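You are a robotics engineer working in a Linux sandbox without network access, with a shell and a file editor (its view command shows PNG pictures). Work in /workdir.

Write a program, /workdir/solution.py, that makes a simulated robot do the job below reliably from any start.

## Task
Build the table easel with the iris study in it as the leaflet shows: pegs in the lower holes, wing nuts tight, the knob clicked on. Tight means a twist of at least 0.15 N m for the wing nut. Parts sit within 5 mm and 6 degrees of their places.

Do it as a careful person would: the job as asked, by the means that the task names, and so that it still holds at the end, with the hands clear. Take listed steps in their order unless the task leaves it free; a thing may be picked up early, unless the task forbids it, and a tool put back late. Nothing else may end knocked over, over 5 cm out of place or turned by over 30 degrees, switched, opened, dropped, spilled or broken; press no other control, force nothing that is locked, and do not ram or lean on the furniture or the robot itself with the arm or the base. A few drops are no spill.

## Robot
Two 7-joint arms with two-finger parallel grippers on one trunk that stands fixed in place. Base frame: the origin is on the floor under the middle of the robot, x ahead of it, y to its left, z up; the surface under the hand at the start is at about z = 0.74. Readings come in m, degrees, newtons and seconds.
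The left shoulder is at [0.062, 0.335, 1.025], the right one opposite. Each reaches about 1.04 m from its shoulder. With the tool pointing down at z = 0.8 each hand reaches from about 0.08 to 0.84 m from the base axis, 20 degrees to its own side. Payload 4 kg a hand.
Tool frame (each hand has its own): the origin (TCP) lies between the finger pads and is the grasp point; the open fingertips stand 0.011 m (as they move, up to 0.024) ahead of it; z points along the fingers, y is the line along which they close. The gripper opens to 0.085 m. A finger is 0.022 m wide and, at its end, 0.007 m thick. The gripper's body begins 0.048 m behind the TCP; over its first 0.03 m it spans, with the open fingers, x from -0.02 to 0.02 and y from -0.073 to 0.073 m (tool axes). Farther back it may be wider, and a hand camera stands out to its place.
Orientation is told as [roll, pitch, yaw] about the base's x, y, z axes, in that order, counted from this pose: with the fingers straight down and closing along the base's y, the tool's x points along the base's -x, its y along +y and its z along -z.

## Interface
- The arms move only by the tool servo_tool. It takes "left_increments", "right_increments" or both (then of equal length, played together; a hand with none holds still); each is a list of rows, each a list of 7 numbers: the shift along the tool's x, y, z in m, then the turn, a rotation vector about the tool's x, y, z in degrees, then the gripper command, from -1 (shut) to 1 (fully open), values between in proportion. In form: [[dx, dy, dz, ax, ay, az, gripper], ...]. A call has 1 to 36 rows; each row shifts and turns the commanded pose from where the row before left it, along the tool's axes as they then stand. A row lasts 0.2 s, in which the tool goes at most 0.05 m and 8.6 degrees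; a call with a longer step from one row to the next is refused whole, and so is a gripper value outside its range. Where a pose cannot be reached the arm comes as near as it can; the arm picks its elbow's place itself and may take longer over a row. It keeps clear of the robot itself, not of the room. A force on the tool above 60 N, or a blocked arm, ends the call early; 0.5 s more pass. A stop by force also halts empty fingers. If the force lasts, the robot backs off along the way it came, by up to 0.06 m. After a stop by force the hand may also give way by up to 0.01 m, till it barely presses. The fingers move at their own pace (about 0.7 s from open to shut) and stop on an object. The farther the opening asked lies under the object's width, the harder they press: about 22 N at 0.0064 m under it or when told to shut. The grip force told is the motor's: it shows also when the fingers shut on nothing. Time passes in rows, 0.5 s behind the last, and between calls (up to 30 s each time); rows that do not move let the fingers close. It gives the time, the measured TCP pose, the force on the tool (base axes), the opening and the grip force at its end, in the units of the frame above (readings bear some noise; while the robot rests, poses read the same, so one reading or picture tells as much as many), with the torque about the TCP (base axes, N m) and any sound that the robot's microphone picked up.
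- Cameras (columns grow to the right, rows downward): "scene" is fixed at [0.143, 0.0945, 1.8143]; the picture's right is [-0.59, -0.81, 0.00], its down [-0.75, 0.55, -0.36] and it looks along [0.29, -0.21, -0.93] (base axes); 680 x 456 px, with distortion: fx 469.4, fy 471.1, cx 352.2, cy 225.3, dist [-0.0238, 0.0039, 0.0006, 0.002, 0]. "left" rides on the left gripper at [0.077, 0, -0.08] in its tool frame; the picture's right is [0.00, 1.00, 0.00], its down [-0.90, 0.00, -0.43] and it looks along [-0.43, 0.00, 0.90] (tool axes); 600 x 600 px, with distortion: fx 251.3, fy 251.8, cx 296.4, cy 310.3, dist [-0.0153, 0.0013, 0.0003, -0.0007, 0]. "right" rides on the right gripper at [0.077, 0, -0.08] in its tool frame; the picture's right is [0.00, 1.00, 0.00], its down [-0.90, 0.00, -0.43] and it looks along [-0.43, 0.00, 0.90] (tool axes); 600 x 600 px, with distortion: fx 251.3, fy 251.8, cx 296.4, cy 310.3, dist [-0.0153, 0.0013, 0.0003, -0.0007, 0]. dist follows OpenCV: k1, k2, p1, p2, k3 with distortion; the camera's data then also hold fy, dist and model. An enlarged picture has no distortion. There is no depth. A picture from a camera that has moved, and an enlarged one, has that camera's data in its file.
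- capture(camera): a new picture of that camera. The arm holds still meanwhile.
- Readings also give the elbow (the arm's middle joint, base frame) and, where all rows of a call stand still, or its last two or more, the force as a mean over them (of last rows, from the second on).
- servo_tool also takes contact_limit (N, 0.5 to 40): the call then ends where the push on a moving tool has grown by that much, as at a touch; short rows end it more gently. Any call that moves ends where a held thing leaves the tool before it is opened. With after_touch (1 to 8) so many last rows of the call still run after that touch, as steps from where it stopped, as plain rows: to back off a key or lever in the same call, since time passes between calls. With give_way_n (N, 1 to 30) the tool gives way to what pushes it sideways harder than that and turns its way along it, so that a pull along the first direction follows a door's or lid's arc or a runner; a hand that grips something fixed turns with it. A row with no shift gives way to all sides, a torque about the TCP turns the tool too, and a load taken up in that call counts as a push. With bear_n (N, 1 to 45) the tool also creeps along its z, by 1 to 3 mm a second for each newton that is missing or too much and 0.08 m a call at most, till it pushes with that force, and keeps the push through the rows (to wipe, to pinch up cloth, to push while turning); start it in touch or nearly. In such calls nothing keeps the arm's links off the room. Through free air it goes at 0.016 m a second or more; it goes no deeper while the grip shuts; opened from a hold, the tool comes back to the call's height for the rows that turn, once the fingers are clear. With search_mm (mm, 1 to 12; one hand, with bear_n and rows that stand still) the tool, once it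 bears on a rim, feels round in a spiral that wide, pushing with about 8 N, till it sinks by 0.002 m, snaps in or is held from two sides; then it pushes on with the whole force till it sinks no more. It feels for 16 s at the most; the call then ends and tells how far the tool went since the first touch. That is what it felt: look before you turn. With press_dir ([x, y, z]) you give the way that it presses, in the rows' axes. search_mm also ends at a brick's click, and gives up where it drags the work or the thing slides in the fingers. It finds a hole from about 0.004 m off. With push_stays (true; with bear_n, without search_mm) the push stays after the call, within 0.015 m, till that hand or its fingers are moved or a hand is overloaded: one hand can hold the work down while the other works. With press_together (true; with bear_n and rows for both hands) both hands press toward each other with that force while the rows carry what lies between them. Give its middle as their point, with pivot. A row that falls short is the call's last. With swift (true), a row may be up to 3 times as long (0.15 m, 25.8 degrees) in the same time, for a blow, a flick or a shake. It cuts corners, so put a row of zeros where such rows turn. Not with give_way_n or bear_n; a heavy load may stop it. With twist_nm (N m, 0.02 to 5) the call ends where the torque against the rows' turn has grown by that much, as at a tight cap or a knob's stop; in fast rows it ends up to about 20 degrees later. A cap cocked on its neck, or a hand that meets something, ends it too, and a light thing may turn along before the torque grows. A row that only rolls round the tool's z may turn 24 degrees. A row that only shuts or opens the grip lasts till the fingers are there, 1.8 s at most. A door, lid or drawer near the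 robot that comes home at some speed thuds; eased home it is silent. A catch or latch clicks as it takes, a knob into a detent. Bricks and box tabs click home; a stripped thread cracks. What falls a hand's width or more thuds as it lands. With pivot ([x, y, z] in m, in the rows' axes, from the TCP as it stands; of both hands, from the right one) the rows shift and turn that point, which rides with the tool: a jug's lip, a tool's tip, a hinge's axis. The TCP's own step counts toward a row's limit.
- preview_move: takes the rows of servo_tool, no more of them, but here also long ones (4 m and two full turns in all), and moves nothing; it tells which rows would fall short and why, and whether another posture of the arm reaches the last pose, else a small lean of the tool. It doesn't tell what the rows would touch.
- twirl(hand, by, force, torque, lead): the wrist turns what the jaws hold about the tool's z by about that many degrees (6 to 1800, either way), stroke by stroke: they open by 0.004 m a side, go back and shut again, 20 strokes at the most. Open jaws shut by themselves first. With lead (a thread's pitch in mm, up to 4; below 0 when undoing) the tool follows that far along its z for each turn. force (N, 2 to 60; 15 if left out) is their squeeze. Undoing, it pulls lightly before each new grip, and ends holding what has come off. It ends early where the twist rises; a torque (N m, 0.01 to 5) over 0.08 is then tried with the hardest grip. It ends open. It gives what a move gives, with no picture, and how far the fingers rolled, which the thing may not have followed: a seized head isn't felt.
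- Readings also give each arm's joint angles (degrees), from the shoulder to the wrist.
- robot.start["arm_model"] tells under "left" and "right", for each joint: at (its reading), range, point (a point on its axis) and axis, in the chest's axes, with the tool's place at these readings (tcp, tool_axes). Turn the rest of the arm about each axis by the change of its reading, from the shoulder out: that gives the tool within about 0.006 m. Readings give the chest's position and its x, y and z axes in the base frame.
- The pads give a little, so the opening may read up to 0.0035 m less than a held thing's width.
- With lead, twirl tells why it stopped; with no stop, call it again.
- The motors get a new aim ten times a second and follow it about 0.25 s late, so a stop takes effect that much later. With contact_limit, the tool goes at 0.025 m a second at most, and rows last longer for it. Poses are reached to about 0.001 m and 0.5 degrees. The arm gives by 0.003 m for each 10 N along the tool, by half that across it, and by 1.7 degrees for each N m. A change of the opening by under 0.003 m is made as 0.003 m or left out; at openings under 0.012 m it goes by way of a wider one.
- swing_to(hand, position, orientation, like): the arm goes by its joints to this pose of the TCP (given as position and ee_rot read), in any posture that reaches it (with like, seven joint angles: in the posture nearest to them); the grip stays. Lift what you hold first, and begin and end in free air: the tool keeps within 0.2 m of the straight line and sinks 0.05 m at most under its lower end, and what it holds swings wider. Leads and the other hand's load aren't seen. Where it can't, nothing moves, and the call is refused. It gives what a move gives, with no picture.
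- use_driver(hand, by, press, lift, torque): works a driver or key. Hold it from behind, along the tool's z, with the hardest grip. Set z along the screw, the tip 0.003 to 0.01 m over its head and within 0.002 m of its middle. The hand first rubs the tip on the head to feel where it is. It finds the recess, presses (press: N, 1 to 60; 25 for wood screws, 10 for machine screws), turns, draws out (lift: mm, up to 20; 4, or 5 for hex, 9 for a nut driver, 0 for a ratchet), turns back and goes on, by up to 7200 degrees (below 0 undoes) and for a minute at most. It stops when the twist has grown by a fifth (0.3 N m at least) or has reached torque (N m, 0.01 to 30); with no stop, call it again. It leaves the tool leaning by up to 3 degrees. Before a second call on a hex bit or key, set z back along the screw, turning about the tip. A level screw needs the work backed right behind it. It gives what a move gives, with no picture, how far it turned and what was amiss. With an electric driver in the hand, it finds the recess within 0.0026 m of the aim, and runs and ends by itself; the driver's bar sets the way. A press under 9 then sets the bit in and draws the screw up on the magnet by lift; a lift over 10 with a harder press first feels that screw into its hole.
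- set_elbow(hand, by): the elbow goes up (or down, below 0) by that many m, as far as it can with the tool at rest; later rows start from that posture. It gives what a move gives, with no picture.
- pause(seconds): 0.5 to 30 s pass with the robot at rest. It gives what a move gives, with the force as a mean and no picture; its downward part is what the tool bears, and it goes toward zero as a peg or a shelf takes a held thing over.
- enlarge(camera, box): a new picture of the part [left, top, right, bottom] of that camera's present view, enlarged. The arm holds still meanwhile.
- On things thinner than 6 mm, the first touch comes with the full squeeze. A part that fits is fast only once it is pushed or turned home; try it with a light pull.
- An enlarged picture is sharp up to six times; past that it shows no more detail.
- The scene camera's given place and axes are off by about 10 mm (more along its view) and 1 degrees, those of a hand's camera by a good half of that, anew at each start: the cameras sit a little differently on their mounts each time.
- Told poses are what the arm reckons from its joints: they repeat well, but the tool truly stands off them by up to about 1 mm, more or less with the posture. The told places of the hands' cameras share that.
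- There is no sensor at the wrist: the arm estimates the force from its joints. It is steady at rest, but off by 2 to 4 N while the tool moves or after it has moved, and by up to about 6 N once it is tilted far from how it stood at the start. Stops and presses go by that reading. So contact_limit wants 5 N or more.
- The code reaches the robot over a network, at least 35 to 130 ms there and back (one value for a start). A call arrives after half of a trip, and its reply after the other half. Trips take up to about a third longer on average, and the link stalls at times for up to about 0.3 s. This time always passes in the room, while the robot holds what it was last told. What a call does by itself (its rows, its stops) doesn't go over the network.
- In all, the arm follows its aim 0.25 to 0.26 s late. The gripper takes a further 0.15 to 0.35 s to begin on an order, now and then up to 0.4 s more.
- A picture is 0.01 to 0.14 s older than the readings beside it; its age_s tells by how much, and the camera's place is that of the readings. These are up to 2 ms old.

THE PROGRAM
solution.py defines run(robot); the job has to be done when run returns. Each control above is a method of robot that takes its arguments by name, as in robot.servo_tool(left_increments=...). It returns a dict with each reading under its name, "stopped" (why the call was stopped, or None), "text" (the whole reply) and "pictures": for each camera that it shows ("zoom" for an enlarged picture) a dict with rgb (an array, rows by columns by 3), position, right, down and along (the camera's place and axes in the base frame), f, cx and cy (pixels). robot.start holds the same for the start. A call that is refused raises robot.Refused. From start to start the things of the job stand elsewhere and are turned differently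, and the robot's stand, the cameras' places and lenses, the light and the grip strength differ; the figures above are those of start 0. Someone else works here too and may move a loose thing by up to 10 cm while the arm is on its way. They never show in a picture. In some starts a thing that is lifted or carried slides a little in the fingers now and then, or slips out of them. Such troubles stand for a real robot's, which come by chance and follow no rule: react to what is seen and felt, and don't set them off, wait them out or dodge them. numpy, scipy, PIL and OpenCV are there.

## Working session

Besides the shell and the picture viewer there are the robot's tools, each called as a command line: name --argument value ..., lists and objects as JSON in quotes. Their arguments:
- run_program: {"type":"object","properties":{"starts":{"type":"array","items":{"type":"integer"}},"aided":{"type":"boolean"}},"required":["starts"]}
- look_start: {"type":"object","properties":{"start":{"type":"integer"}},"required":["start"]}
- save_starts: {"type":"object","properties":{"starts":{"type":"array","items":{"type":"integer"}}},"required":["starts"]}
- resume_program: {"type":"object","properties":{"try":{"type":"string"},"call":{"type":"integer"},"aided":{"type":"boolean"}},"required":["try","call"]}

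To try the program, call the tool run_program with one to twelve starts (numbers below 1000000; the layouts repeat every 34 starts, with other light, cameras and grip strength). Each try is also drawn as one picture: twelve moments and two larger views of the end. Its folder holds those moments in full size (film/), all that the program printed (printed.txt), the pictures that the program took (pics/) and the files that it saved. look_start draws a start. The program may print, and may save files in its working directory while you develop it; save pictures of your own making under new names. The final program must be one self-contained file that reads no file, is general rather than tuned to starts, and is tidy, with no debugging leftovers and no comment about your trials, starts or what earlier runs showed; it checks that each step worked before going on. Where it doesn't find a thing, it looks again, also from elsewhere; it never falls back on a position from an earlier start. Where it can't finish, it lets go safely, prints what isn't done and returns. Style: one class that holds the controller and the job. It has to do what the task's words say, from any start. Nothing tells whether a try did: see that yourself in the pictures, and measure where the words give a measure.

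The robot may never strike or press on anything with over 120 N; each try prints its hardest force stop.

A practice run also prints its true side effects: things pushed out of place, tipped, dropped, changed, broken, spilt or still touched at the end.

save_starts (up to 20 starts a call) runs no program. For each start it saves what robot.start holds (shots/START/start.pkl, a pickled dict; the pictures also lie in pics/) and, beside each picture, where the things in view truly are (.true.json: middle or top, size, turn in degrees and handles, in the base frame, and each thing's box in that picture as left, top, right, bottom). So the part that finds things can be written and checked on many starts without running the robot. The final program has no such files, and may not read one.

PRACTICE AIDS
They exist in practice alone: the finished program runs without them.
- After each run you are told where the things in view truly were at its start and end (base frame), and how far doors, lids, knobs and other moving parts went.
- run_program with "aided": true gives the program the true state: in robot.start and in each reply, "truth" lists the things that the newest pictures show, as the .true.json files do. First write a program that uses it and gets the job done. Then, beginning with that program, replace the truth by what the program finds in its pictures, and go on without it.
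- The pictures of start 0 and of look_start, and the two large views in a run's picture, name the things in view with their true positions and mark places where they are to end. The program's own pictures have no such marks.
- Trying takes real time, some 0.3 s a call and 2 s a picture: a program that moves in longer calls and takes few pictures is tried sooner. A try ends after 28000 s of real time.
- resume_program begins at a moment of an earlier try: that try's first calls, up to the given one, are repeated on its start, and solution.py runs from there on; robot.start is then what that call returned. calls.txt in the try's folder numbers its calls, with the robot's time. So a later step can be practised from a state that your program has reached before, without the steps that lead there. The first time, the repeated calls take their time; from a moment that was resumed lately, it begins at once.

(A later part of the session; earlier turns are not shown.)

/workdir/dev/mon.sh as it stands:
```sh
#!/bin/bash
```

```bash
cd /workdir; cat dev/show.sh; pgrep -af mon.sh; for s in 5; do grep -n "With \|Not done\|built" runs/045_start$s/printed.txt | cut -c1-200; done; grep -n "force" runs/045_start5/calls.txt | head; head -3 runs/045_start5/calls.txt | cut -c1-200
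```

```text
#!/bin/bash
# show.sh run t0 t1 [width]
awk -v a=$2 -v b=$3 '{ if (match($0,/^\[[0-9]+/)) t=substr($0,2,RLENGTH-1)+0; if (t>=a && t<=b) print }' /workdir/runs/$1/printed.txt | sed -E 's/stopped in row ([0-9]+) \([a-z]+ hand\): the force.*/STOP row \1/; s/  +/ /g; s/\[ /[/g; s/ time: .*//; s/call servo_tool //' | grep -v "verify" | cut -c1-${4:-170}
16:With 0 parts in place: the study is not where it was.
231:With 8 parts in place: the ledge is not where it was.
258:With 8 parts in place: the ledge is not where it was.
419:With 11 parts in place: the nut sits askew in the fingers.
430:With 11 parts in place: the mast is not where it was.
488:With 12 parts in place: the right arm was stopped: stopped in row 1 (right hand): the held thing left the tool; the commanded pose is now the measured one.
518:With 12 parts in place: the easel is not where it was.
545:With 12 parts in place: the easel is not where it was.
558:With 12 parts in place: the easel is not where it was.
579:With 12 parts in place: the mast is not where it was.
606:With 13 parts in place: the mast is not seen in its seat.
633:With 12 parts in place: the mast is not to be found.
662:With 12 parts in place: the mast is not to be found.
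663:Not done: mast, study, clamp, knob.
1 2.7 s servo_tool
2 5.9 s servo_tool
3 5.9 s capture
```

```bash
cd /workdir; sed -n 395,663p runs/045_start5/printed.txt | sed -E 's/stopped in row ([0-9]+) \([a-z]+ hand\): the force.*/STOP row \1/; s/  +/ /g; s/\[ /[/g; s/ time: .*//; s/call servo_tool //' | grep -v verify | cut -c1-170 | sed -n 1,200p
```

```text
[1096 #589] twist -180 q7 46.0 sq 0.0 open 16.8 T [0.3 -0.22 -0.07]
[1100 #590] twist 180 q7 -71.4 sq 4.3 open 18.4 T [0.12 -0.28 0.1 ]
[1102 #591] twist 5 q7 -76.1 sq 0.1 open 26.4 T [0.16 0.08 0.08]
[1103 #592] twist 5 q7 -80.3 sq 0.0 open 26.9 T [0.3 -0.14 0.1 ]
[1104 #593] twist 5 q7 -84.4 sq 25.3 open 13.3 T [0.1 0.08 0.29]
[1106 #596] easel 675 0.64 [0.03 0.74 -0.33 -9.95]
[1106 #596] above nut [78. 0.76] 201.91 [-0.11 0.05 -0.04 74.46] true [-1.13 0.54 -0.78]
[1106 #596] PLAN 11 nut right stage 4.65 w 34 (0.704,-0.184,0.764) tilt 0 dir -45 camup -0.0 | (0.436,0.115,0.764) tilt 58 dir 50 camup 0.8 cpu 0.57
[1106 #596] swing 2 right [65. 40. 58. 73. -33. 84. -86.] -> [26. 62. 40. 50. 144. -77. -134.] 
[1120 #597] TRUE ledge peg [-68.1 -11.6 68. 1.6 85. ]
[1120 #597] TRUE picture ledge [0.8 -5.8 83.1 2.6 1. ]
[1120 #598] look nut mark 0.92 True share 0.9 scores [52, 5] up [-0. 1. 0.] moved [0.89 0.62] 0.31 true [-0.78 1.46 -0.5 ]
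[1134 #605] hold True 219 0.8 slid [-1.09 -0.51 -0.99] [0.58 5.76 12.41] true [-0.21 1.26 0.71]
[1140 #610] look nut mark 0.77 True share 0.79 scores [31, 31, -10, -12, -19, -2, -2, -7, -6, -2] up [0. 0. 1.] moved [2.04 -0.2 ] 5.83 true [-1.44 1.96 0.1 ]
[1140 #610] PLAN 11 nut right seat 2.46 w 13 (0.441,0.120,0.767) tilt 0 dir -137 camup -0.0 | (0.631,-0.025,0.976) tilt 0 dir 121 camup -0.0 cpu 0.04
[1140 #610] swing 2 right [55. 42. 6. 127. 2. -42. 8.] -> [40. 47. -21. 66. 16. 70. -94.] 
[1148 #613] look nut mark 0.8 True share 0.84 scores [32, 9, -2, -3, -1, 6] up [0. 0. 1.] moved [-0.09 1.39] 0.42 true [-1.35 0.58 0.1 ]
[1158 #620] TRUE ledge peg [-68.1 -11.7 69. 1.6 85. ]
[1158 #620] TRUE ledge peg [70.9 -4.2 69. 1.6 86. ]
[1158 #620] TRUE picture ledge [0.9 -5.9 84. 2.6 1. ]
[1158 #620] hold False 99 0.37 slid [0. 0. 0.] [0. 0. 0.] true [-1.22 0.72 0.58]
With 11 parts in place: the nut sits askew in the fingers.
[1163 #622] hold False 143 0.35 slid [0. 0. 0.] [0. 0. 0.] true [-2.05 -0.08 0.19]
[1170 #627] look nut mark 0.64 True share 0.57 scores [15, -11, -7, -16, -11, 15, -2, -5, -2, 3] up [0. 0. 1.] moved [0.21 0.47] 4.78 true [-0.54 0.08 0.1 ]
[1170 #627] REVIEW
[1178 #632] easel 1582 0.75 [-1.34 1.99 -0.41 -1.5 ]
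[1178 #632] PLAN 11 nut right seat 3.84 w 13 (0.442,0.122,0.767) tilt 0 dir -132 camup 0.0 | (0.633,-0.016,0.974) tilt 0 dir 0 camup 0.0 cpu 0.47
[1191 #633] TRUE ledge peg [-70.4 -13.1 69.4 -1.3 85. ]
[1191 #633] TRUE ledge peg [68.8 -12.6 69.4 -1.3 86. ]
[1191 #633] TRUE picture ledge [-1.2 -10.8 84.4 -0.3 1. ]
[1192 #635] look nut mark 0.64 True share 0.56 scores [12, -2, 2, -13, -14, 7, -3, -6, -4, 2] up [0. 0. 1.] moved [0.81 0.02] 0.3 true [-1.35 0.06 0.1 ]
With 11 parts in place: the mast is not where it was.
[1192 #637] detect right 0.72 [] cpu 0.3
[1199 #638] OFF ['outlooks', 'park', 'travel', 'run_through'] 3.39 0.52 F [-1.2 -1.5 0.7] [-87. 6. -51.8 90.3 4.6 85.9 125.6]
[1199 #639] detect scene 0.72 [('mast', [0.732, -0.003, 0.752])] cpu 1.09
[1199 #639] PLAN 11 nut right seat 3.6 w 13 (0.442,0.122,0.767) tilt 0 dir -133 camup 0.0 | (0.633,-0.016,0.974) tilt 0 dir 0 camup 0.0 cpu 0.14
[1205 #641] look nut mark 0.74 True share 0.73 scores [29, -9, -9, -10, -13, 3, -6, -4, -4, 9] up [0. 0. 1.] moved [0.2 -0.04] 9.25 true [-1.55 0.1 0.1 ]
[1214 #647] swing 2 right [29. 51. -53. 58. 38. 86. 88.] -> [34. 47. 20. 31. -15. 103. 69.] load
[1219 #650] hold True 110 0.58 slid [1.23 0.22 0.56] [-0.32 0.88 -0. ] true [-1.59 0.95 0.58]
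[1219 #650] easel 506 0.7 [0.74 -0.62 -1.31 4.46]
[1222 #652] meas approach off [1.31 0.53 12.81] [0.1 -0.2 0.4] part [109. 0.61] mates [59. 0.92] F [1.5 -0.1 0.9]
[1222 #652] insight [4.3 16.7]
[1225 #655] meas peek off [-138.79 -61.73 34.2 ] [0.28 -0.21 -0.2 ] part [55. 0.64] mates [11. 0.73] F [-0.8 -3.2 0.1]
[1229 #658] meas insert off [1.08 -0.07 12.38] [-0.1 -0.12 0.02] part [109. 0.63] mates [59. 0.88] F [0. -2.6 -1.3]
[1233 #661] drive nut offset [0. 0.] is [-0.02 0.02] aim-tool [-0. -0.04] true [-0.78 0.02]
[1234 #663] meas drive off [0.11 -0.32 -0.15] [-0.22 -0.45 -0.33] part [98. 0.62] mates [43. 0.93] F [-2.2 -1.6 2.2]
[1238 #666] seated True nut [68. 0.76] [0.03 0.89 -0.31] [-0.73 0.36 88.8 ] true [-1.94 0.52 1.01]
[1241 #669] easel 597 0.88 [0.31 -0.21 0.65 -1.23]
[1241 #669] above nut [102. 0.8] 208.09 [0.3 0. 0.6 5.39] true [-2.24 0.41 -0.24]
[1249 #673] twist 157 q7 -82.7 sq 0.9 open 17.2 T [0.18 0.01 0.03]
[1253 #674] twist -180 q7 75.6 sq 0.2 open 44.0 T [0.09 -0.13 0.03]
[1253 #675] easel 674 0.85 [-0.22 0.16 0.25 -10.41]
[1253 #675] above nut [90. 0.82] 207.65 [-0.03 -0.12 0.06 15.16] true [-0.98 0.46 -0.04]
[1256 #676] TRUE ledge peg [68.3 -12.2 68.5 -0.6 86. ]
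[1257 #677] twist 0 q7 75.4 sq 0.4 open 16.8 T [0.16 0.01 0.04]
[1261 #678] twist 180 q7 -83.0 sq 0.3 open 17.2 T [-0.15 -0.13 -0.06]
[1266 #679] twist -180 q7 75.0 sq 0.0 open 17.2 T [0.43 -0.13 -0.01]
[1270 #680] twist 180 q7 -85.2 sq 0.4 open 17.2 T [0.36 -0.32 -0.02]
[1275 #681] twist -180 q7 72.8 sq 0.1 open 17.2 T [0.26 -0.06 0.1 ]
[1279 #682] twist 180 q7 -83.3 sq 0.9 open 17.7 T [0.15 0. -0.05]
[1284 #683] twist -180 q7 75.7 sq 0.5 open 17.7 T [0.13 -0.03 -0.04]
[1287 #684] twist 180 q7 -83.4 sq 1.0 open 17.7 T [0.09 -0.11 -0.08]
[1292 #685] twist -180 q7 75.8 sq 0.0 open 44.4 T [0. -0.18 -0.02]
[1292 #686] easel 698 0.84 [-0.38 -0.05 0.24 -0.59]
[1292 #686] above nut [93. 0.81] 205.32 [0.19 -0.3 -0.33 13.21] true [-0.59 -0.13 0.04]
[1294 #687] TRUE ledge peg [-70.4 -15.4 68.5 -0.5 85. ]
[1294 #687] TRUE picture ledge [-1.2 -11.3 83.4 0.5 1. ]
[1295 #688] twist 0 q7 75.6 sq 0.0 open 16.3 T [-0.15 -0.26 0.06]
[1299 #689] twist 180 q7 -82.7 sq 0.7 open 16.8 T [0.34 -0.12 0.02]
[1304 #690] twist -180 q7 72.8 sq 0.2 open 16.8 T [0.19 -0.03 0.02]
[1308 #691] twist 180 q7 -83.0 sq 0.5 open 16.8 T [0.12 0.01 0.04]
[1313 #692] twist -180 q7 72.7 sq 0.0 open 16.8 T [0.3 -0.14 -0.08]
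[1318 #693] twist 180 q7 -82.8 sq 1.1 open 16.8 T [-0.09 0.12 -0.02]
[1323 #694] twist -180 q7 73.1 sq 0.0 open 16.8 T [0.23 -0.23 0.09]
[1326 #695] twist 180 q7 -83.0 sq 1.1 open 17.2 T [0.35 -0.15 0.05]
[1330 #696] twist -180 q7 73.1 sq 0.1 open 44.0 T [0.25 0.03 -0.06]
[1330 #697] easel 710 0.78 [-0.07 0.3 -0.43 -3.47]
[1330 #697] above nut [92. 0.82] 203.25 [-0.01 -0.08 -0.07 4.49] true [-0.46 -0.37 0.54]
[1334 #699] twist 0 q7 72.7 sq 0.1 open 17.2 T [0.33 -0.05 -0.05]
[1338 #700] twist 180 q7 -83.0 sq 0.5 open 17.2 T [0.42 -0.14 -0.04]
[1344 #701] twist -180 q7 73.1 sq 0.0 open 17.2 T [0.37 0.02 0.01]
[1347 #702] twist 180 q7 -83.7 sq 0.2 open 17.2 T [0.13 -0.28 0.03]
[1352 #703] twist -180 q7 73.1 sq 0.3 open 17.2 T [0.08 -0.13 0.02]
[1356 #704] twist 180 q7 -83.0 sq 0.7 open 17.2 T [0.13 0.04 0. ]
[1361 #705] twist -180 q7 73.7 sq 0.0 open 17.2 T [0. -0.03 -0.08]
[1363 #706] ['tighten', 'twist', 'twist'] F [-0.9 -1.4 0. ] stopped in row 5 (right hand): the torque grew by the amount asked; th [] []
[1363 #706] twist 75 q7 13.4 sq 2.9 open 16.8 T [0.16 -0.04 0.19]
[1364 #707] ['advance', 'tighten', 'run_through'] F [-0.5 -2.8 -0.7] stopped in row 1 (right hand): the held thing left the tool; the comma [] []
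With 12 parts in place: the right arm was stopped: stopped in row 1 (right hand): the held thing left the tool; the commanded pose is now the measured one.
[1367 #708] REVIEW
[1374 #713] easel 1574 0.76 [0.35 -1.33 -1.09 13.17]
[1383 #714] TRUE ledge peg [-72. -14.8 70.1 -2.1 84. ]
[1383 #714] TRUE ledge peg [68.1 -14.9 70.1 -2.1 84. ]
[1383 #714] TRUE picture ledge [-1.8 -10.4 85.1 -0.1 0. ]
[1385 #716] easel 454 0.75 [-0.01 0.37 1.41 -5.5 ]
[1385 #716] above nut [87. 0.52] 202.96 [0.15 -0.63 1.08 -37.51] true [-0.92 -0.44 -1.17]
[1387 #717] TRUE ledge peg [-71.9 -16. 68.7 -1.8 84. ]
[1387 #717] TRUE ledge peg [68.2 -15.3 68.7 -1.8 84. ]
[1387 #717] TRUE picture ledge [-1.7 -11.1 83.7 0.2 0. ]
[1390 #720] ['tighten', 'twist', 'twist'] F [-0.6 -0.7 0.1] stopped in row 2 (right hand): the torque grew by the amount asked; th [] []
[1390 #720] twist 4 q7 113.6 sq 44.1 open 34.0 T [-0.11 -0.19 -0.1 ]
[1393 #723] easel 615 0.75 [0.26 0.04 0.14 -1.06]
[1393 #723] above nut [87. 0.86] 202.18 [0.04 0.18 2.79 -36.23] true [-1.17 0.6 -0.53]
[1393 #723] PUSHER 8 ('right', 0.036, 3.8, '(0.641,-0.063,0.832) tilt 75 dir 77 camup -0.0') cpu 0.38
[1393 #723] swing 2 right [29. 55. 1. 28. -1. 98. 114.] -> [-21. 60. -21. 90. 106. -61. 55.] 
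[1401 #724] TRUE ledge peg [92.4 -2.1 68.5 9.3 83. ]
[1401 #724] call swing_to ['travel', 'swing', 'swing'] F [-5.8 6.9 1.8] stopped (right hand): the force on the tool passed its limit at 72 N ( [] []
[1401 #724] swing 2 right [8. 57. -45. 61. 61. 44. 114.] -> [-21. 68. -20. 88. 106. -60. 60.] 
[1403 #725] TRUE ledge peg [114.1 -11.7 69.5 -25.7 84. ]
[1403 #725] TRUE picture ledge [52.1 22.2 83.5 -23.7 2. ]
[1403 #725] call swing_to ['travel', 'swing', 'swing'] F [-2.9 12.7 3. ] stopped (right hand): the force on the tool passed its limit at 68 N ( [] []
[1403 #725] swing 2 right [-4. 60. -49. 63. 63. 25. 108.] -> [-21. 68. -20. 88. 106. -60. 60.] 
[1408 #726] TRUE ledge peg [115.1 -12.8 68.5 -25.7 84. ]
[1408 #726] TRUE picture ledge [53. 20.1 82.5 -23.7 0. ]
[1408 #727] easel 1270 0.24 [-0.8 -0.39 0.62 -17.27]
[1408 #727] pushed; easel moved [-0.97 3.4 0.62] 0.99
[1408 #727] TRUE ledge peg [116.2 -15.4 67.9 -24.7 84. ]
[1408 #727] TRUE picture ledge [53.6 16.4 81.9 -22.7 0. ]
With 12 parts in place: the easel is not where it was.
[1408 #727] REVIEW
[1415 #730] swing 2 right [17. 34. 2. 60. 159. -81. 18.] -> [-59. 3. -20. 91. 1. 86. 129.] 
[1430 #733] easel 1333 0.46 [0.52 2.1 -0.81 10.35]
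[1430 #733] PUSHER 8 ('right', 0.036, 3.7, '(0.701,-0.071,0.831) tilt 75 dir 52 camup -0.0') cpu 0.39
[1438 #734] TRUE ledge peg [-101.2 -17. 69.8 -1.3 84. ]
[1438 #734] TRUE ledge peg [39.1 -15.7 69.8 -1.3 84. ]
[1438 #734] TRUE picture ledge [-30.9 -11.4 83.8 0.7 0. ]
[1438 #734] swing 2 right [-58. 3. -18. 91. 1. 86. 130.] -> [-18. 64. -20. 106. 64. -54. 88.] 
[1445 #736] easel 1214 0.41 [0.86 1.88 -1.18 -5.11]
[1449 #737] TRUE ledge peg [-97. -19.3 71. -1. 84. ]
[1449 #737] TRUE ledge peg [43.4 -17.4 71. -1. 84. ]
[1449 #737] TRUE picture ledge [-26.7 -13.4 85. 1. 0. ]
[1453 #740] easel 1167 0.47 [-2.46 -0.47 -0.05 -1.43]
[1453 #740] pushed; easel moved [-11.66 0.93 -1.23] 0.37
[1453 #740] TRUE ledge peg [-89.5 -18.9 71. -0.9 84. ]
[1453 #740] TRUE ledge peg [50.8 -16.8 71. -0.9 84. ]
[1453 #740] TRUE picture ledge [-19.3 -12.9 85. 1.1 0. ]
[1453 #740] PUSHER 8 ('right', 0.036, 3.0, '(0.557,-0.006,0.830) tilt 75 dir 67 camup -0.0') cpu 0.39
[1457 #741] TRUE ledge peg [-89.5 -18.9 71. -0.9 84. ]
[1457 #741] TRUE ledge peg [50.8 -16.8 71. -0.9 84. ]
[1457 #741] TRUE picture ledge [-19.3 -12.9 85. 1.1 0. ]
[1457 #742] easel 969 0.38 [0.2 0.42 0.52 21.3 ]
[1457 #742] pushed; easel moved [0.41 -1.07 0.52] 1.22
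[1457 #742] TRUE ledge peg [-90.1 -17.4 70.5 -2.2 84. ]
[1457 #742] TRUE ledge peg [50.3 -18.3 70.5 -2.2 84. ]
[1457 #742] TRUE picture ledge [-19.7 -12.9 84.5 -0.2 0. ]
With 12 parts in place: the easel is not where it was.
[1457 #742] REVIEW
[1457 #742] swing 2 right [-16. 63. -20. 121. 70. -59. 99.] -> [-59. 3. -20. 91. 1. 86. 129.] 
[1478 #749] easel 1333 0.52 [-1.48 -1.29 0.43 -7.75]
[1478 #749] PUSHER 8 ('right', 0.036, 3.4, '(0.556,-0.007,0.832) tilt 75 dir 68 camup -0.0') cpu 0.41
[1492 #750] TRUE ledge peg [-88.5 -16.8 68.6 -1.7 84. ]
[1492 #750] TRUE ledge peg [51.9 -16.6 68.6 -1.7 84. ]
[1492 #750] TRUE picture ledge [-18.2 -11.8 82.6 0.3 0. ]
[1493 #752] easel 956 0.37 [2.27 3.96 -1.78 5.69]
[1493 #752] pushed; easel moved [2.32 -1.44 -1.78] 0.33
[1493 #752] TRUE ledge peg [-90.9 -15.3 70.4 -2. 84. ]
[1493 #752] TRUE ledge peg [49.5 -15.8 70.4 -2. 84. ]
[1493 #752] TRUE picture ledge [-20.5 -10.6 84.4 -0. 0. ]
With 12 parts in place: the easel is not where it was.
[1493 #752] REVIEW
[1505 #757] easel 1480 0.74 [0.19 0.64 0.13 14.24]
[1505 #757] PUSHER 8 ('right', 0.036, 3.2, '(0.534,-0.001,0.832) tilt 75 dir 83 camup -0.0') cpu 0.42
[1518 #758] TRUE ledge peg [-72. -16.3 68.9 -1.6 84. ]
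[1518 #758] TRUE ledge peg [68.4 -15.7 68.9 -1.6 84. ]
[1518 #758] TRUE picture ledge [-1.7 -11.1 82.9 0.4 0. ]
[1518 #759] easel 782 0.69 [0.37 0.29 -1.78 -12.24]
[1521 #760] TRUE ledge peg [-72.2 -17.5 70.7 -0.9 84. ]
[1521 #760] TRUE ledge peg [68.2 -15.1 70.7 -0.9 84. ]
[1521 #760] TRUE picture ledge [-1.9 -11.4 84.7 1.1 0. ]
[1523 #761] TRUE ledge peg [-72.2 -9.9 70.7 0.1 87. ]
[1523 #761] TRUE picture ledge [-1.4 -10.1 85.7 0.1 0. ]
[1525 #763] easel 785 0.79 [-0.37 0.07 1.04 -5.7 ]
[1525 #763] pushed; easel moved [-0.14 1.87 -0.74] 1.03
[1525 #763] TRUE ledge peg [-71.3 -11.5 69.6 -0.5 87. ]
[1525 #763] TRUE ledge peg [68.6 -15.1 69.6 -1.5 84. ]
[1525 #763] TRUE picture ledge [-1.9 -10.8 84.6 0.5 0. ]
[1525 #763] PLAN 12 mast right stage 4.15 w 10 (0.736,-0.084,0.769) tilt 15 dir 93 camup -0.3 | (0.338,0.028,0.769) tilt 15 dir 40 camup -0.3 cpu 0.67
[1532 #765] look mast mark 0.41 True share 0.35 scores [-11, -7, -19, -39, -18, -18] up [1. 0. 0.] moved [-0.7 -0.1] 0.13 true [4.66 0.58 0. ]
[1532 #765] LOSE mast disbelieve
With 12 parts in place: the mast is not where it was.
[1532 #766] detect right 0.72 [('mast', [0.741, -0.004, 0.752])] cpu 0.7
[1532 #766] PLAN 12 mast right stage 4.09 w 10 (0.741,-0.085,0.769) tilt 15 dir 90 camup -0.3 | (0.338,0.028,0.769) tilt 15 dir 40 camup -0.3 cpu 0.29
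[1535 #768] look mast mark 0.89 True share 0.98 scores [92, 87] up [1. -0. 0.] moved [-0.16 0.15] 0.02 true [-0.5 0.6 0. ]
[1548 #774] swing 2 right [4. -26. 2. 91. 4. 30. -139.] -> [83. 32. 40. 119. -42. 26. -154.] load
[1548 #775] swing 1 right [4. -26. 2. 91. 4. 30. -139.] -> [44. 3. 21. 105. -19. 28. -146.] load
[1551 #776] swing 1 right [34. 3. 10. 105. -16. 28. -149.] -> [83. 32. 40. 119. -42. 26. -154.] load
[1555 #779] hold True 140 0.76 slid [0.83 -0.62 5.83] [0.16 3.4 0.34] true [-1.78 0.74 5.94]
[1558 #781] push lay left 2.0 F [-0.8 -0.1 3.7]
[1562 #784] look mast mark 0.95 True share 0.96 scores [91, 87] up [1. 0. 0.] moved [1.47 -1.88] 0.43 true [-2.15 0.65 0. ]
[1562 #784] PLAN 12 mast left seat 1.99 w 10 (0.476,0.143,0.767) tilt 45 dir -140 camup 0.7 | (0.608,0.019,0.975) tilt 45 dir -23 camup -0.7 cpu 0.67
[1562 #784] swing 2 right [83. 30. 38. 122. -48. 20. -148.] -> [-59. 3. -20. 91. 1. 86. 129.] 
[1578 #785] swing 2 left [-79. 11. -76. 90. 11. 87. 118.] -> [-6. 58. -20. 75. -16. 81. 137.] 
[1582 #787] look mast mark 0.86 True share 0.98 scores [82, 79] up [1. 0. 0.] moved [-1.72 0.85] 0.09 true [-0.56 -0.05 -0. ]
[1595 #794] hold True 141 0.88 slid [0.47 -0.38 -0.49] [0.16 0.04 -0.16] true [0.81 0.39 -0.16]
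[1595 #794] easel 282 0.91 [-1.75 0.35 -0.26 -2.27]
[1596 #796] meas approach off [2.39 0.1 200.72] [0.15 -0.13 -0.62] part [109. 0.86] mates [217. 1.] F [-0.5 -1.5 -0.8]
[1596 #796] insight [12.23 156.06]
[1598 #798] meas insert off [0.64 0.77 199.68] [0.18 -0.14 -0.19] part [109. 0.88] mates [223. 0.98] F [-0.1 -2.1 -1.1]
[1602 #801] drive mast offset [0. 0.] is [1.36 -1.13] aim-tool [-0.01 0.02] true [-0.34 -0.57]
[1611 #803] push drive left 2.46 F [-1.5 -3.8 2.5]
```

```bash
cd /workdir; cat dev/log.py
```

```text
import traceback,sys
np.set_printoptions(suppress=True,linewidth=220)
_fit=fit
LAST=[None]; T0=time.time()
def fit(arrange,spread,reaches,others,start=None):
    r=_fit(arrange,spread,reaches,others,start); r.sights=[(v,cam,f,T,others(k,v)) for k,v,cam,f,T in arrange(r.numbers)]; LAST[0]=r; return r
_Base=EaselBuilder
WALL=4500
STOP_AT=99
class Quit(BaseException): pass
class EaselBuilder(_Base):
    calls=0; truth=(); resumed=False; quit=False
    def __init__(s,robot):
        if 'arm_model' in robot.start and len(robot.start.get('pictures',{}))==3 and robot.start['time']<.1: super().__init__(robot)
        else:
            load_state(s,open('/workdir/dev/resume.txt').read().strip()); s.robot=robot; s.resumed=True
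            if 'left_position' in robot.start: s.reply=robot.start
    def survey(s):
        if s.resumed: s.resumed=False; return
        try: s.tb(super().survey)
        finally:
            s.log('survey done; missing',[p.name for p in s.missing()],'mounts',*[np.r_[h.mount[:3,3]*1e3,np.degrees(rotation_vector(h.mount[:3,:3]))] for h in s.hands])
    def log(s,*a):
        print(f"[{s.reply['time']:.0f} #{s.calls}]",*[np.round(x,2) if isinstance(x,(np.ndarray,float)) else x for x in a])
    def call(s,control,**a):
        if time.time()-T0>WALL and not s.quit:
            s.quit=True; s.log('WALL LIMIT'); raise Quit()
        s.calls+=1; r=super().call(control,**a)
        if 'truth' in r: s.truth=r['truth']; s.watch()
        extra=[l for l in r['text'].split('\n') if not l.startswith(('left_','right_','chest','time','left joints','right joints'))]
        if control not in('enlarge','capture') and (r['stopped'] or 'heard' in r['text'] or 'short' in r['text']):
            h=s.hands['right_increments' in a or a.get('hand')=='right']
            s.log('    call',control,[f.name for f in traceback.extract_stack()[-6:-1] if f.name not in('call','follow','go')][-3:],'F',s.reading(h,'force'),str(r['stopped'])[:70],re.findall('heard:[^\n]*',r['text']),[l[:200] for l in extra if 'short' in l])
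        return r
    def watch(s):
        if s.site is None or s.done<6: return
        s.pegs=getattr(s,'pegs',{})
        for k in s.truth:
            if k['name'] in('ledge peg','picture ledge'):
                c=apply(inverse(s.site),k['centre'])*1e3; key=k['name'],k['name']=='ledge peg' and c[0]>0
                v=np.r_[c,(k['yaw']-heading(s.site[:3,0])+90)%180-90,k['tilt']]
                if 55<c[2]<90 and abs(c[1])<30 and (key not in s.pegs or abs(v[2]-s.pegs[key][2])>.9 or abs(v[3:]-s.pegs[key][3:]).max()>2.5):
                    s.pegs[key]=v; s.log('    TRUE',k['name'],v.round(1))
    def draw(s,r,tag):
        views={id(v):v for v,*_ in r.sights}
        for i,v in enumerate(views.values()):
            old=v.pose; v.pose=next(c for vv,c,*_ in r.sights if vv is v)
            cv2.imwrite(f'f{s.calls:04d}_{tag}{i or ""}.jpg',draw_fit(v,[(f,T,o) for vv,_,f,T,o in r.sights if vv is v],label=f'{tag} t={s.reply["time"]:.0f} n={r.count} {r.share:.2f}'),[cv2.IMWRITE_JPEG_QUALITY,88]); v.pose=old
    def terr(s,p):
        c=s.centre(p); T=[(np.array(k['centre'])-c) for k in s.truth if TRUE_NAMES.get(k['name'])==p.name]
        return min(T,key=np.linalg.norm)*1e3 if T else ''
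    def advance(s):
        dump_state(s,f'state{s.calls}.pkl'); t=time.process_time()
        if s.done>=STOP_AT: raise Quit()
        try: super().advance()
        except Trouble: raise
        except Exception: s.bug()
    def choose_site(s):
        t=time.process_time(); super().choose_site(); s.log('site',s.site[:2,3],heading(s.site[:3,0]),'done',s.done,'cpu',time.process_time()-t)
    def plan(s):
        t=time.process_time(); m=super().plan()
        if m.tool is None: s.log('PLAN shove',m.part.name,m.hand.name,float(m.cost),tdesc(m.way[1]),tdesc(m.way[2])); return m
        s.log('PLAN',s.done,m.part.name,m.hand.name,'seat' if m.step else 'stage',float(m.cost),'w',round(m.width*1e3),tdesc(m.part.pose@m.tool),'|',tdesc(m.goal@m.tool),'cpu',time.process_time()-t); return m
    def rated(s,name,pose,views,sag=0.,without=None):
        g=super().rated(name,pose,views,sag,without); who=sys._getframe(1).f_code.co_name
        if sys._getframe(3).f_code.co_name=='look_over' or sys._getframe(2).f_code.co_name=='look_over' and who!='verify':
            g.fit=LAST[0]; g.was=pose; s.gs.append(g)
        elif who=='verify':
            s.vs.append(f"{name} {g.mark:.2f}" if g.sighted else f"({name} {g.share:.2f})")
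        return g
    def likeliest(s,p,views,sag=0.):
        s.gs=[]; g=super().likeliest(p,views,sag)
        if s.gs: s.log('  look',p.name,'mark',g.mark,g.sighted,'share',float(g.share),'scores',[round(x.score) for x in s.gs],'up',g.pose[2,:3],'moved',(g.pose-g.was)[:2,3]*1e3,apart(g.pose,g.was)[1],'true',s.terr(g)); s.draw(g.fit,'look_'+p.name)
        return g
    def verify(s,view,parts,least):
        s.vs=[]; super().verify(view,parts,least)
        if parts: s.log('  verify',view.camera,', '.join(s.vs))
    def detect(s,view,views,least,any_way=False,sag=0.):
        before=s.missing(); t=time.process_time(); super().detect(view,views,least,any_way,sag)
        new=[p for p in before if p.pose is not None]
        if before and (new or any_way): s.log('  detect',view.camera,least,[(p.name,np.round(s.centre(p),3).tolist()) for p in new],'cpu',time.process_time()-t)
    def lose(s,p):
        if sys._getframe(1).f_code.co_name!='survey': s.log('  LOSE',p.name,sys._getframe(1).f_code.co_name)
        super().lose(p)
    def calibrate(s,views,rough):
        r=super().calibrate(views,rough); s.log('calibrate',r.count,float(r.share)); return r
    def check_hold(s,h,*a):
        old=h.hold; v=super().check_hold(h,*a); d=old@inverse(h.hold); d=h.hold@inverse(old)
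        s.log('  hold',bool(v),s.rr.count,float(s.rr.share),'slid',(apply(h.hold,h.load.sort.form.middle)-apply(old,h.load.sort.form.middle))*1e3,np.degrees(rotation_vector(d[:3,:3])),'true',s.terr(h.load)); s.draw(s.rr,'hold_'+h.load.name); return v
    def refit(s,views,parts,*a):
        s.rr=super().refit(views,parts,*a)
        if sys._getframe(1).f_code.co_name not in('fit_hold','see_from_above'): s.log('  easel',s.rr.count,float(s.rr.share),s.rr.numbers*1e3); s.draw(s.rr,'easel')
        return s.rr
    def measure(s,m,*a):
        r=super().measure(m,*a); off=inverse(s.target(m.step)@m.step.seat@m.turn)@m.part.pose; R=(m.step.seat@m.turn)[:3,:3]
        s.log('  meas',sys._getframe(1).f_code.co_name,'off',R@off[:3,3]*1e3,R@np.degrees(rotation_vector(off[:3,:3])),'part',np.array(r.seen[id(m.part)]),'mates',*[np.array(r.seen[id(s.parts[n])]) for n,_ in m.step.mates],'F',s.reading(m.hand,'force')); s.draw(r,'meas_'+m.part.name); return r
    def peek(s,m):
        s.log('  insight',np.linalg.eigvalsh(s.insight(m,m.hand.aim)).ravel()); super().peek(m)
    def fit_hold(s,h,view):
        who=sys._getframe(1).f_code.co_name; old=h.hold; ok=super().fit_hold(h,view)
        if who=='measure':
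            d=h.hold@inverse(old); s.log('  REHOLD',ok,s.rr.count,float(s.rr.share),(apply(h.hold,h.load.sort.form.middle)-apply(old,h.load.sort.form.middle))*1e3,np.degrees(rotation_vector(d[:3,:3]))); s.draw(s.rr,'rehold_'+h.load.name)
        return ok
    def slanted(s,m,end,offset,heights):
        if heights is not LEDGE_SLANTS[end]: s.log('  slant',end,s.across(m.step)[0]@offset*1e3,heights,'holes now',*[s.site[:3,:3].T@o*1e3-(0,0,113) for o in s.off_entries(m)],'tops',*[apply(inverse(s.site)@s.parts[n].pose,(0,0,.178))[:2]*1e3 for n in(3,4)])
        return super().slanted(m,end,offset,heights)
    def push(s,h,pose):
        left=super().push(h,pose)
        if left>.0015: s.log('  push',sys._getframe(1).f_code.co_name,'left',left*1e3,'F',s.reading(h,'force'))
        return left
    def is_seated(s,views):
        ok=super().is_seated(views); p=s.built()[-1]; st=LEAFLET[s.done-1]; d=inverse(s.site@st.seat)@p.pose
        s.log('  seated',ok,p.name,np.array(LAST[0].seen[id(p)]),st.seat[:3,:3]@d[:3,3]*1e3,np.degrees(rotation_vector(d[:3,:3])),'true',s.terr(p)); s.draw(LAST[0],'seated_'+p.name); return ok
    def see_from_above(s,h,p):
        try: z=super().see_from_above(h,p); s.log('  above',p.name,np.array(s.rr.seen[id(p)]),z*1e3,s.rr.numbers[:4]*1e3,'true',s.terr(p)); return z
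        finally: s.draw(s.rr,'above_'+p.name)
    def twist(s,h,rows,**o):
        st=super().twist(h,rows,**o)
        s.log('    twist',round(st[0]),'q7',float(s.joints(h)[6]),'sq',float(s.reading(h,'gripper_force')),'open',float(s.reading(h,'opening'))*1e3,'T',s.reading(h,'wrist_torque')); return st
    def follow(s,h,poses,**o):
        st=super().follow(h,poses,**o); d,a=apart(s.tool(h),poses[-1])
        if not st and (d>.003 or a>2): s.log('    OFF',[f.name for f in traceback.extract_stack()[-5:-1]],d*1e3,a,'F',s.reading(h,'force'),s.joints(h),s.reply['text'].split('\n')[0][:200])
        return st
    def swing(s,h,pose,joints,splits=2):
        s.log('    swing',splits,h.name,np.round(s.joints(h)),'->',np.round(joints),'load' if h.load else ''); super().swing(h,pose,joints,splits)
    def tb(s,f,*a):
        try: return f(*a)
        except Trouble: raise
        except Exception: s.bug()
    def review(s): s.log('REVIEW'); s.tb(super().review)
    def back_off(s): s.tb(super().back_off)
    def finish(s):
        dump_state(s,f'state{s.calls}.pkl'); super().finish(); s.log('END cpu',time.process_time(),'wall',time.time()-T0,'MB',__import__('resource').getrusage(0).ru_maxrss//1024)
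    def build(s):
        try: super().build()
        except Quit: pass
    def peg_pusher(s,peg,dip,ar):
        t=time.process_time(); st=super().peg_pusher(peg,dip,ar)
        if s.done<6: return st
        s.log('PUSHER',dip,None if st is None else (st.hand.name,st.opening,round(float(st.cost),1),tdesc(s.site@st.way[2])),'cpu',time.process_time()-t); s.pegs={}; return st
    def push_home(s,peg):
        a=s.site
        try: super().push_home(peg)
        finally: s.log('  pushed; easel moved',apply(inverse(a)@s.site,LEAFLET[s.number(peg)].seat[:3,3])*1e3-LEAFLET[s.number(peg)].seat[:3,3]*1e3,apart(a,s.site)[1]); s.pegs={}; s.watch()
    def drive(s,m,offset):
        sides,out=s.across(m.step); s.log('  drive',m.part.name,'offset',sides@offset*1e3,'is',sides@s.off_seat(m)*1e3,'aim-tool',sides@(m.hand.aim-s.tool(m.hand))[:3,3]*1e3,'true',s.truth_off(m))
        c=super().drive(m,offset)
        if c is not None: s.log('  caught',sides@c*1e3,float(out@c*1e3))
        return c
    def truth_off(s,m):
        """true lateral offset of the held part from its mate, if both are listed"""
        def near(p):
            T=[np.array(k['centre']) for k in s.truth if TRUE_NAMES.get(k['name'])==p.name]
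            return (min(T,key=lambda c:np.linalg.norm(c-s.centre(p)))-s.centre(p)) if T else None
        a,b=near(m.part),near(s.parts[m.step.mates[0][0]])
        return '' if a is None or b is None else s.across(m.step)[0]@(a-b)*1e3
    bugs=0
    def bug(s):
        traceback.print_exc(file=sys.stdout); s.bugs+=1
        if s.bugs>=2 and not s.quit: s.quit=True; raise Quit()
        raise
```

```bash
cd /workdir; cat src/b_arm.py; sed -n 258,280p src/s_handle.py
```

```text
# ---------------------------------------------------------------- the arms

def spins(axis, angles):
    """Rotation matrices about y or z, for an array of angles in radians."""
    c, s, zero, one = np.cos(angles), np.sin(angles), np.zeros_like(angles), np.ones_like(angles)
    rows = (c, zero, s, zero, one, zero, -s, zero, c) if axis == 'y' else (c, -s, zero, s, c, zero, zero, zero, one)
    return np.stack(rows, -1).reshape(np.shape(angles) + (3, 3))


def make_arm(model, chest):
    """The arm's measures when it stands straight up, its joints turning about z and y by turns."""
    back, points, axes = np.eye(4), [], []
    for at, point, axis in zip(model['at'], model['point'], model['axis']):
        points.append(apply(back, point))
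        axes.append(back[:3, :3] @ axis)
        back = about(points[-1], turn(axes[-1], -at)) @ back
    tool = back @ frame(np.array(model['tool_axes']).T, model['tcp'])
    tool[:3, :3] = np.round(tool[:3, :3])
    return Record(shoulder=chest + (points[0][0], points[0][1], points[1][2]), range=np.array(model['range'], float),
                  signs=np.sign([a[2 - i % 2] for i, a in enumerate(axes)]), tool=tool[:3, :3],
                  offsets=(points[2][1] - points[0][1], points[4][1] - points[2][1]),
                  lengths=(points[3][2] - points[1][2], points[5][2] - points[3][2], tool[2, 3] - points[5][2]))


def forward(arm, joints):
    """Tool poses, elbows and wrists for an array of joint angles."""
    q = np.radians(np.asarray(joints, float) * arm.signs)
    upper = spins('z', q[..., 0]) @ spins('y', q[..., 1])
    rolled = upper @ spins('z', q[..., 2])
    fore = rolled @ spins('y', q[..., 3])
    hand = fore @ spins('z', q[..., 4]) @ spins('y', q[..., 5]) @ spins('z', q[..., 6])
    elbow = arm.shoulder + upper @ (0, arm.offsets[0], arm.lengths[0])
    wrist = elbow + rolled[..., 1] * arm.offsets[1] + fore[..., 2] * arm.lengths[1]
    pose = np.zeros(q.shape[:-1] + (4, 4))
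    pose[..., :3, :3], pose[..., :3, 3], pose[..., 3, 3] = hand @ arm.tool, wrist + hand[..., 2] * arm.lengths[2], 1
    return pose, elbow, wrist


ARM_ROLLS = np.arange(-120.0, 121.0, 20.0)


def postures(arm, poses, rolls=ARM_ROLLS):
    """Joint angles [pose, posture, joint] for each roll of the upper arm and both ways of the wrist; NaN if none."""
    (a, b), (upper, fore, hand) = arm.offsets, arm.lengths
    to = (poses[:, :3, 3] - poses[:, :3, 2] * hand - arm.shoulder)[:, None]
    q3 = np.radians(rolls * arm.signs[2])[None] + np.zeros((len(poses), 1))
    c3, s3 = np.cos(q3), np.sin(q3)
    with np.errstate(invalid='ignore'):
        rest = (to ** 2).sum(2) - a * a - b * b - upper ** 2 - fore ** 2 - 2 * a * b * c3
        q4 = np.arctan2(a * s3, upper) + arm.signs[3] * np.arccos(rest / (2 * fore * np.hypot(upper, a * s3)))
        x, y = fore * np.sin(q4) * c3 - b * s3, a + fore * np.sin(q4) * s3 + b * c3
        z = upper + fore * np.cos(q4)
        q2 = np.arccos(to[..., 2] / np.hypot(x, z)) - np.arctan2(x, z)
    q1 = np.arctan2(to[..., 1], to[..., 0]) - np.arctan2(y, np.cos(q2) * x + np.sin(q2) * z)
    base = spins('z', q1) @ spins('y', q2) @ spins('z', q3) @ spins('y', q4)
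    m = base.swapaxes(-1, -2) @ (poses[:, None, :3, :3] @ arm.tool.T)
    q5, q7 = np.arctan2(m[..., 1, 2], m[..., 0, 2]), np.arctan2(m[..., 2, 1], -m[..., 2, 0])
    q6 = np.arccos(np.clip(m[..., 2, 2], -1, 1))
    q = np.concatenate([np.stack([q1, q2, q3, q4, q5, q6, q7], -1),
                        np.stack([q1, q2, q3, q4, q5 + np.pi, -q6, q7 + np.pi], -1)], 1)
    return (np.degrees(q) * arm.signs + 180) % 360 - 180


def strain(arm, joints):
    """What a posture costs: little with the elbow up and the joints far from their ends, infinite beyond them."""
    q = np.nan_to_num(joints)
    room = np.minimum(q - arm.range[:, 0], arm.range[:, 1] - q)
    swing, lift = (np.radians(q[..., i] * arm.signs[i]) for i in (0, 1))
    inward = -arm.lengths[0] * np.sin(lift) * np.sin(swing) * np.sign(arm.shoulder[1])
    cost = ((np.maximum(25 - room, 0) / 20) ** 2).sum(-1) + (np.maximum(35 - q[..., 3], 0) / 20) ** 2
    cost += (np.maximum(25 - np.abs(q[..., 5]), 0) / 15) ** 2 + (np.maximum(15 - np.abs(q[..., 1]), 0) / 15) ** 2
    cost += (q[..., 2] / 110) ** 2 + 0.3 * (q[..., 5] < 0) + (np.maximum(inward - 0.22, 0) / 0.1) ** 2
    cost += (np.maximum(0.08 - arm.lengths[0] * np.cos(lift), 0) / 0.1) ** 2
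    usable = np.isfinite(joints).all(-1) & (room > 4).all(-1) & (q[..., 3] > 12) & (np.abs(q[..., 0]) < 130)
    return np.where(usable, cost, np.inf)


def track(arm, joints, poses):
    """The joint angles along the poses when the joints move as little as they can; None where they can't follow."""
    path = []
    for pose in poses:
        for _ in range(8):
            tools = forward(arm, joints + np.vstack([np.zeros(7), 0.01 * np.eye(7)]))[0]
            tools = np.concatenate([tools, pose[None]])
            spin = tools[1:, :3, :3] @ tools[0, :3, :3].T
            change = np.hstack([tools[1:, :3, 3] - tools[0, :3, 3],
                                0.15 * (spin[:, [2, 0, 1], [1, 2, 0]] - spin[:, [1, 2, 0], [2, 0, 1]])])
            if np.linalg.norm(change[7]) < 0.001:
                break
            slope = change[:7].T / 0.01
            joints = joints + slope.T @ np.linalg.solve(slope @ slope.T + 2e-8 * np.eye(6), change[7])
        else:
            return None
        if (joints < arm.range[:, 0] + 2).any() or (joints > arm.range[:, 1] - 2).any():
            return None
        path.append(joints)


def straight(start, end, pace=0.04, spin=7.5):
    """Poses on the straight way from one pose to another, so many metres and degrees apart at the most."""
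    distance, angle = apart(start, end)
    count = int(max(np.ceil(distance / pace - 1e-6), np.ceil(angle / spin - 1e-6), 1))
    return [between(start, end, (i + 1) / count) for i in range(count)]


def by_joints(arm, start, end):
    """Joint angles on the straight way between two postures, so close that the tool takes one row for each."""
    tools = forward(arm, np.linspace(start, end, 41))[0]
    cosines = (np.einsum('nij,nij->n', tools[1:, :3, :3], tools[:-1, :3, :3]) - 1) / 2
    rows = np.maximum(np.linalg.norm(np.diff(tools[:, :3, 3], axis=0), axis=1) / 0.045,
                      np.degrees(np.arccos(np.clip(cosines, -1, 1))) / 8)
    rows = np.cumsum(np.append(0, np.maximum(rows, np.abs(end - start).max() / 40 / 12) + 1e-6))
    shares = np.interp(np.linspace(0, rows[-1], int(rows[-1]) + 2)[1:], rows, np.linspace(0, 1, 41))
    return start + shares[:, None] * (end - start)


# ---------------------------------------------------------------- keeping clear

def fingertip(opening):
    """How far the fingertips stand ahead of the TCP."""
    return 0.0243 - 0.057 + np.sqrt(0.057 ** 2 - (opening / 2 - 0.005) ** 2)


def hand_boxes(opening, wider=0.0):
    """The hand in its tool frame: the pads, the fingers' backs, knuckles and links, the body, camera and wrist.

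    The fingers' boxes also hold them when they are opened so much wider.
    """
    inner, outer = opening / 2 / MM, (opening + wider) / 2 / MM
    tip, root = fingertip(opening) / MM, fingertip(opening + wider) / MM - 38
    finger = [(22, (inner, outer + 7), (root, tip)), (17, (inner + 7, outer + 14), (root, tip - 6)),
              (40, (inner + 1, outer + 34), (root - 20, tip - 38)),
              (40, (min(inner + 1, 20), 71 + outer / 7), (-93, -39))]
    return np.array([block(x, sorted((side * y[0], side * y[1])), z) for x, y, z in finger for side in (-1, 1)]
                    + [block(46, 88, (-104, -45)), block(82, 82, (-255, -98)), block((-59, -30), 40, (-126, -80)),
                       block((60, 105), 40, (-122, -76)), block((35, 70), 18, (-132, -98)),
                       block((30, 83), 96, (-177, -133)), block(110, 110, (-365, -255))])


def placed(boxes, poses):
    """Boxes at each of the poses as [pose, box, 5, 3]: three axes, the middle and the half sizes."""
    poses = np.reshape(poses, (-1, 4, 4))
    out = np.empty((len(poses), boxes.shape[-3], 5, 3))
    out[:, :, :3] = poses[:, None, :3, :3].swapaxes(-1, -2)
    out[:, :, 3] = boxes.mean(-1) @ poses[:, :3, :3].swapaxes(-1, -2) + poses[:, None, :3, 3]
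    out[:, :, 4] = (boxes[..., 1] - boxes[..., 0]) / 2
    return out


def hull_at(sort, pose):
    return placed(sort.form.hull, pose)[0]


def grown(boxes, by):
    boxes = boxes.copy()
    boxes[..., 4, :] += by
    return boxes


def as_blockers(boxes, slack):
    """Placed boxes as things that block a view: each with its extents, its pose and how much smaller it counts."""
    return [(np.stack([-box[4], box[4]], 1)[None], frame(box[:3].T, box[3]), slack) for box in boxes]


def link_boxes(arm, joints):
    """Boxes round the upper arm and the forearm, for each posture."""
    _, elbow, wrist = forward(arm, np.reshape(joints, (-1, 7)))
    ends = [np.broadcast_to(arm.shoulder, elbow.shape), elbow, wrist]
    out = np.empty((len(elbow), 2, 5, 3))
    for i, radius in enumerate((0.06, 0.052)):
        along = unit(ends[i + 1] - ends[i])
        side = unit(np.cross(along, (0.01, 0.02, 1.0)))
        out[:, i, 0], out[:, i, 1], out[:, i, 2] = side, np.cross(along, side), along
        out[:, i, 3], out[:, i, 4] = (ends[i] + ends[i + 1]) / 2 + 0.02 * along, radius
        out[:, i, 4, 2] = np.linalg.norm(ends[i + 1] - ends[i], axis=1) / 2 + 0.03
    return out


def clearance(movers, fixed, far=0.05):
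    """For each set of moving boxes, a lower bound of its distance to the fixed boxes; below 0 where they overlap."""
    least = np.full(len(movers), far)
    if not len(fixed) or not len(movers):
        return least
    if len(movers) > 400:
        return np.concatenate([clearance(movers[k:k + 400], fixed, far) for k in range(0, len(movers), 400)])
    radius = np.linalg.norm(movers[..., 4, :], axis=-1)
    local = (movers[..., 3, :].reshape(-1, 3) @ fixed[:, :3].reshape(-1, 3).T).reshape(radius.shape + (-1, 3))
    outside = np.maximum(np.abs(local - np.einsum('nij,nj->ni', fixed[:, :3], fixed[:, 3])) - fixed[:, 4], 0)
    k, m, n = np.nonzero((outside ** 2).sum(-1) < (radius[..., None] + far) ** 2)
    a, b = movers[k, m], fixed[n]
    axes = np.concatenate([a[:, :3], b[:, :3], np.cross(a[:, :3, None], b[:, None, :3]).reshape(-1, 9, 3)], 1)
    length = np.linalg.norm(axes, axis=2)
    gap = np.abs(axes @ (a[:, 3] - b[:, 3])[..., None])
    for box in (a, b):
        gap = gap - np.abs(axes @ box[:, :3].swapaxes(1, 2)) @ box[:, 4, :, None]
    np.minimum.at(least, k, np.where(length > 1e-3, gap[..., 0] / np.maximum(length, 1e-3), -1).max(1, initial=-1))
    return least


def lowest(movers):
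    """The height of the lowest corner of each set of boxes."""
    return (movers[..., 3, 2] - (np.abs(movers[..., :3, 2]) * movers[..., 4, :]).sum(-1)).min(-1)
        hand, peg, out = move.hand, move.step.name == 'peg', self.across(move.step)[1]
        for stage in (0.012, 0.006, -0.0005) if peg else (-0.002,):
            self.push(hand, moved(self.before_seat(move, (0, 0, 0)), offset + stage * out))
            off = self.off_seat(move)
            if off @ out < max(stage, 0) + move.step.slack:
                self.measure(move, 0.7, 0.006 * peg)
                if self.off_seat(move) @ out < max(stage, 0) + move.step.slack + 0.001 * (not peg):
                    continue
                off += out * ((self.off_seat(move) - off) @ out)
            back = np.linalg.norm(move.step.leads[0]) - self.off_seat(move) @ out if peg else 0.005
            self.run_through(hand, straight(hand.aim, moved(hand.aim, back * out), 0.005))
            self.measure(move, 0.7, -0.006 * peg)
            return off
        return None

    def first_belief(self, move):
        """For each of the OFFSETS, how likely it is that the seat lies so far off where it was measured."""
        eye = (move.hand.aim @ move.hand.camera)[:3, 3]
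        sight = self.across(move.step)[0] @ unit(apply(self.site, move.step.mates[0][1]) - eye)
        doubt = 0.00087 ** 2 * (np.eye(2) + 2 * np.outer(sight, sight))
        return (1 + (OFFSETS @ np.linalg.inv(doubt) * OFFSETS).sum(2)) ** -2.5

    @staticmethod
```

```bash
cd /workdir; export OMP_NUM_THREADS=1; cat dev/load.py | head -60; ls runs/045_start5/ | grep state | tr '\n' ' '; ls runs/045_start5/film; sed -n 722,728p runs/045_start5/calls.txt
```

```text
import sys,pickle,time,glob,json
sys.path.insert(0,'/workdir/dev')
_src=''.join(open(f).read() for f in sorted(glob.glob('/workdir/src/[a-z]_*.py')))
open('/tmp/all.py','w').write(_src)
exec(compile(_src,'/tmp/all.py','exec'))
exec(open('/workdir/dev/aid.py').read())
np.set_printoptions(precision=4,suppress=True,linewidth=160)
state102.pkl state117.pkl state144.pkl state166.pkl state188.pkl state20.pkl state203.pkl state226.pkl state23.pkl state253.pkl state278.pkl state304.pkl state318.pkl state335.pkl state349.pkl state367.pkl state372.pkl state413.pkl state437.pkl state466.pkl state493.pkl state550.pkl state596.pkl state610.pkl state632.pkl state636.pkl state666.pkl state713.pkl state72.pkl state723.pkl state733.pkl state740.pkl state749.pkl state757.pkl state763.pkl state765.pkl state784.pkl state814.pkl state853.pkl state87.pkl state890.pkl 00_0s.png
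01_67s.png
02_130s.png
03_209s.png
04_296s.png
05_427s.png
06_588s.png
07_813s.png
08_1057s.png
09_1323s.png
10_1548s.png
11_1765s.png
722 1393.0 s servo_tool
723 1393.1 s enlarge
724 1400.6 s swing_to
725 1403.2 s swing_to
726 1408.1 s swing_to
727 1408.2 s enlarge
728 1413.4 s servo_tool
```

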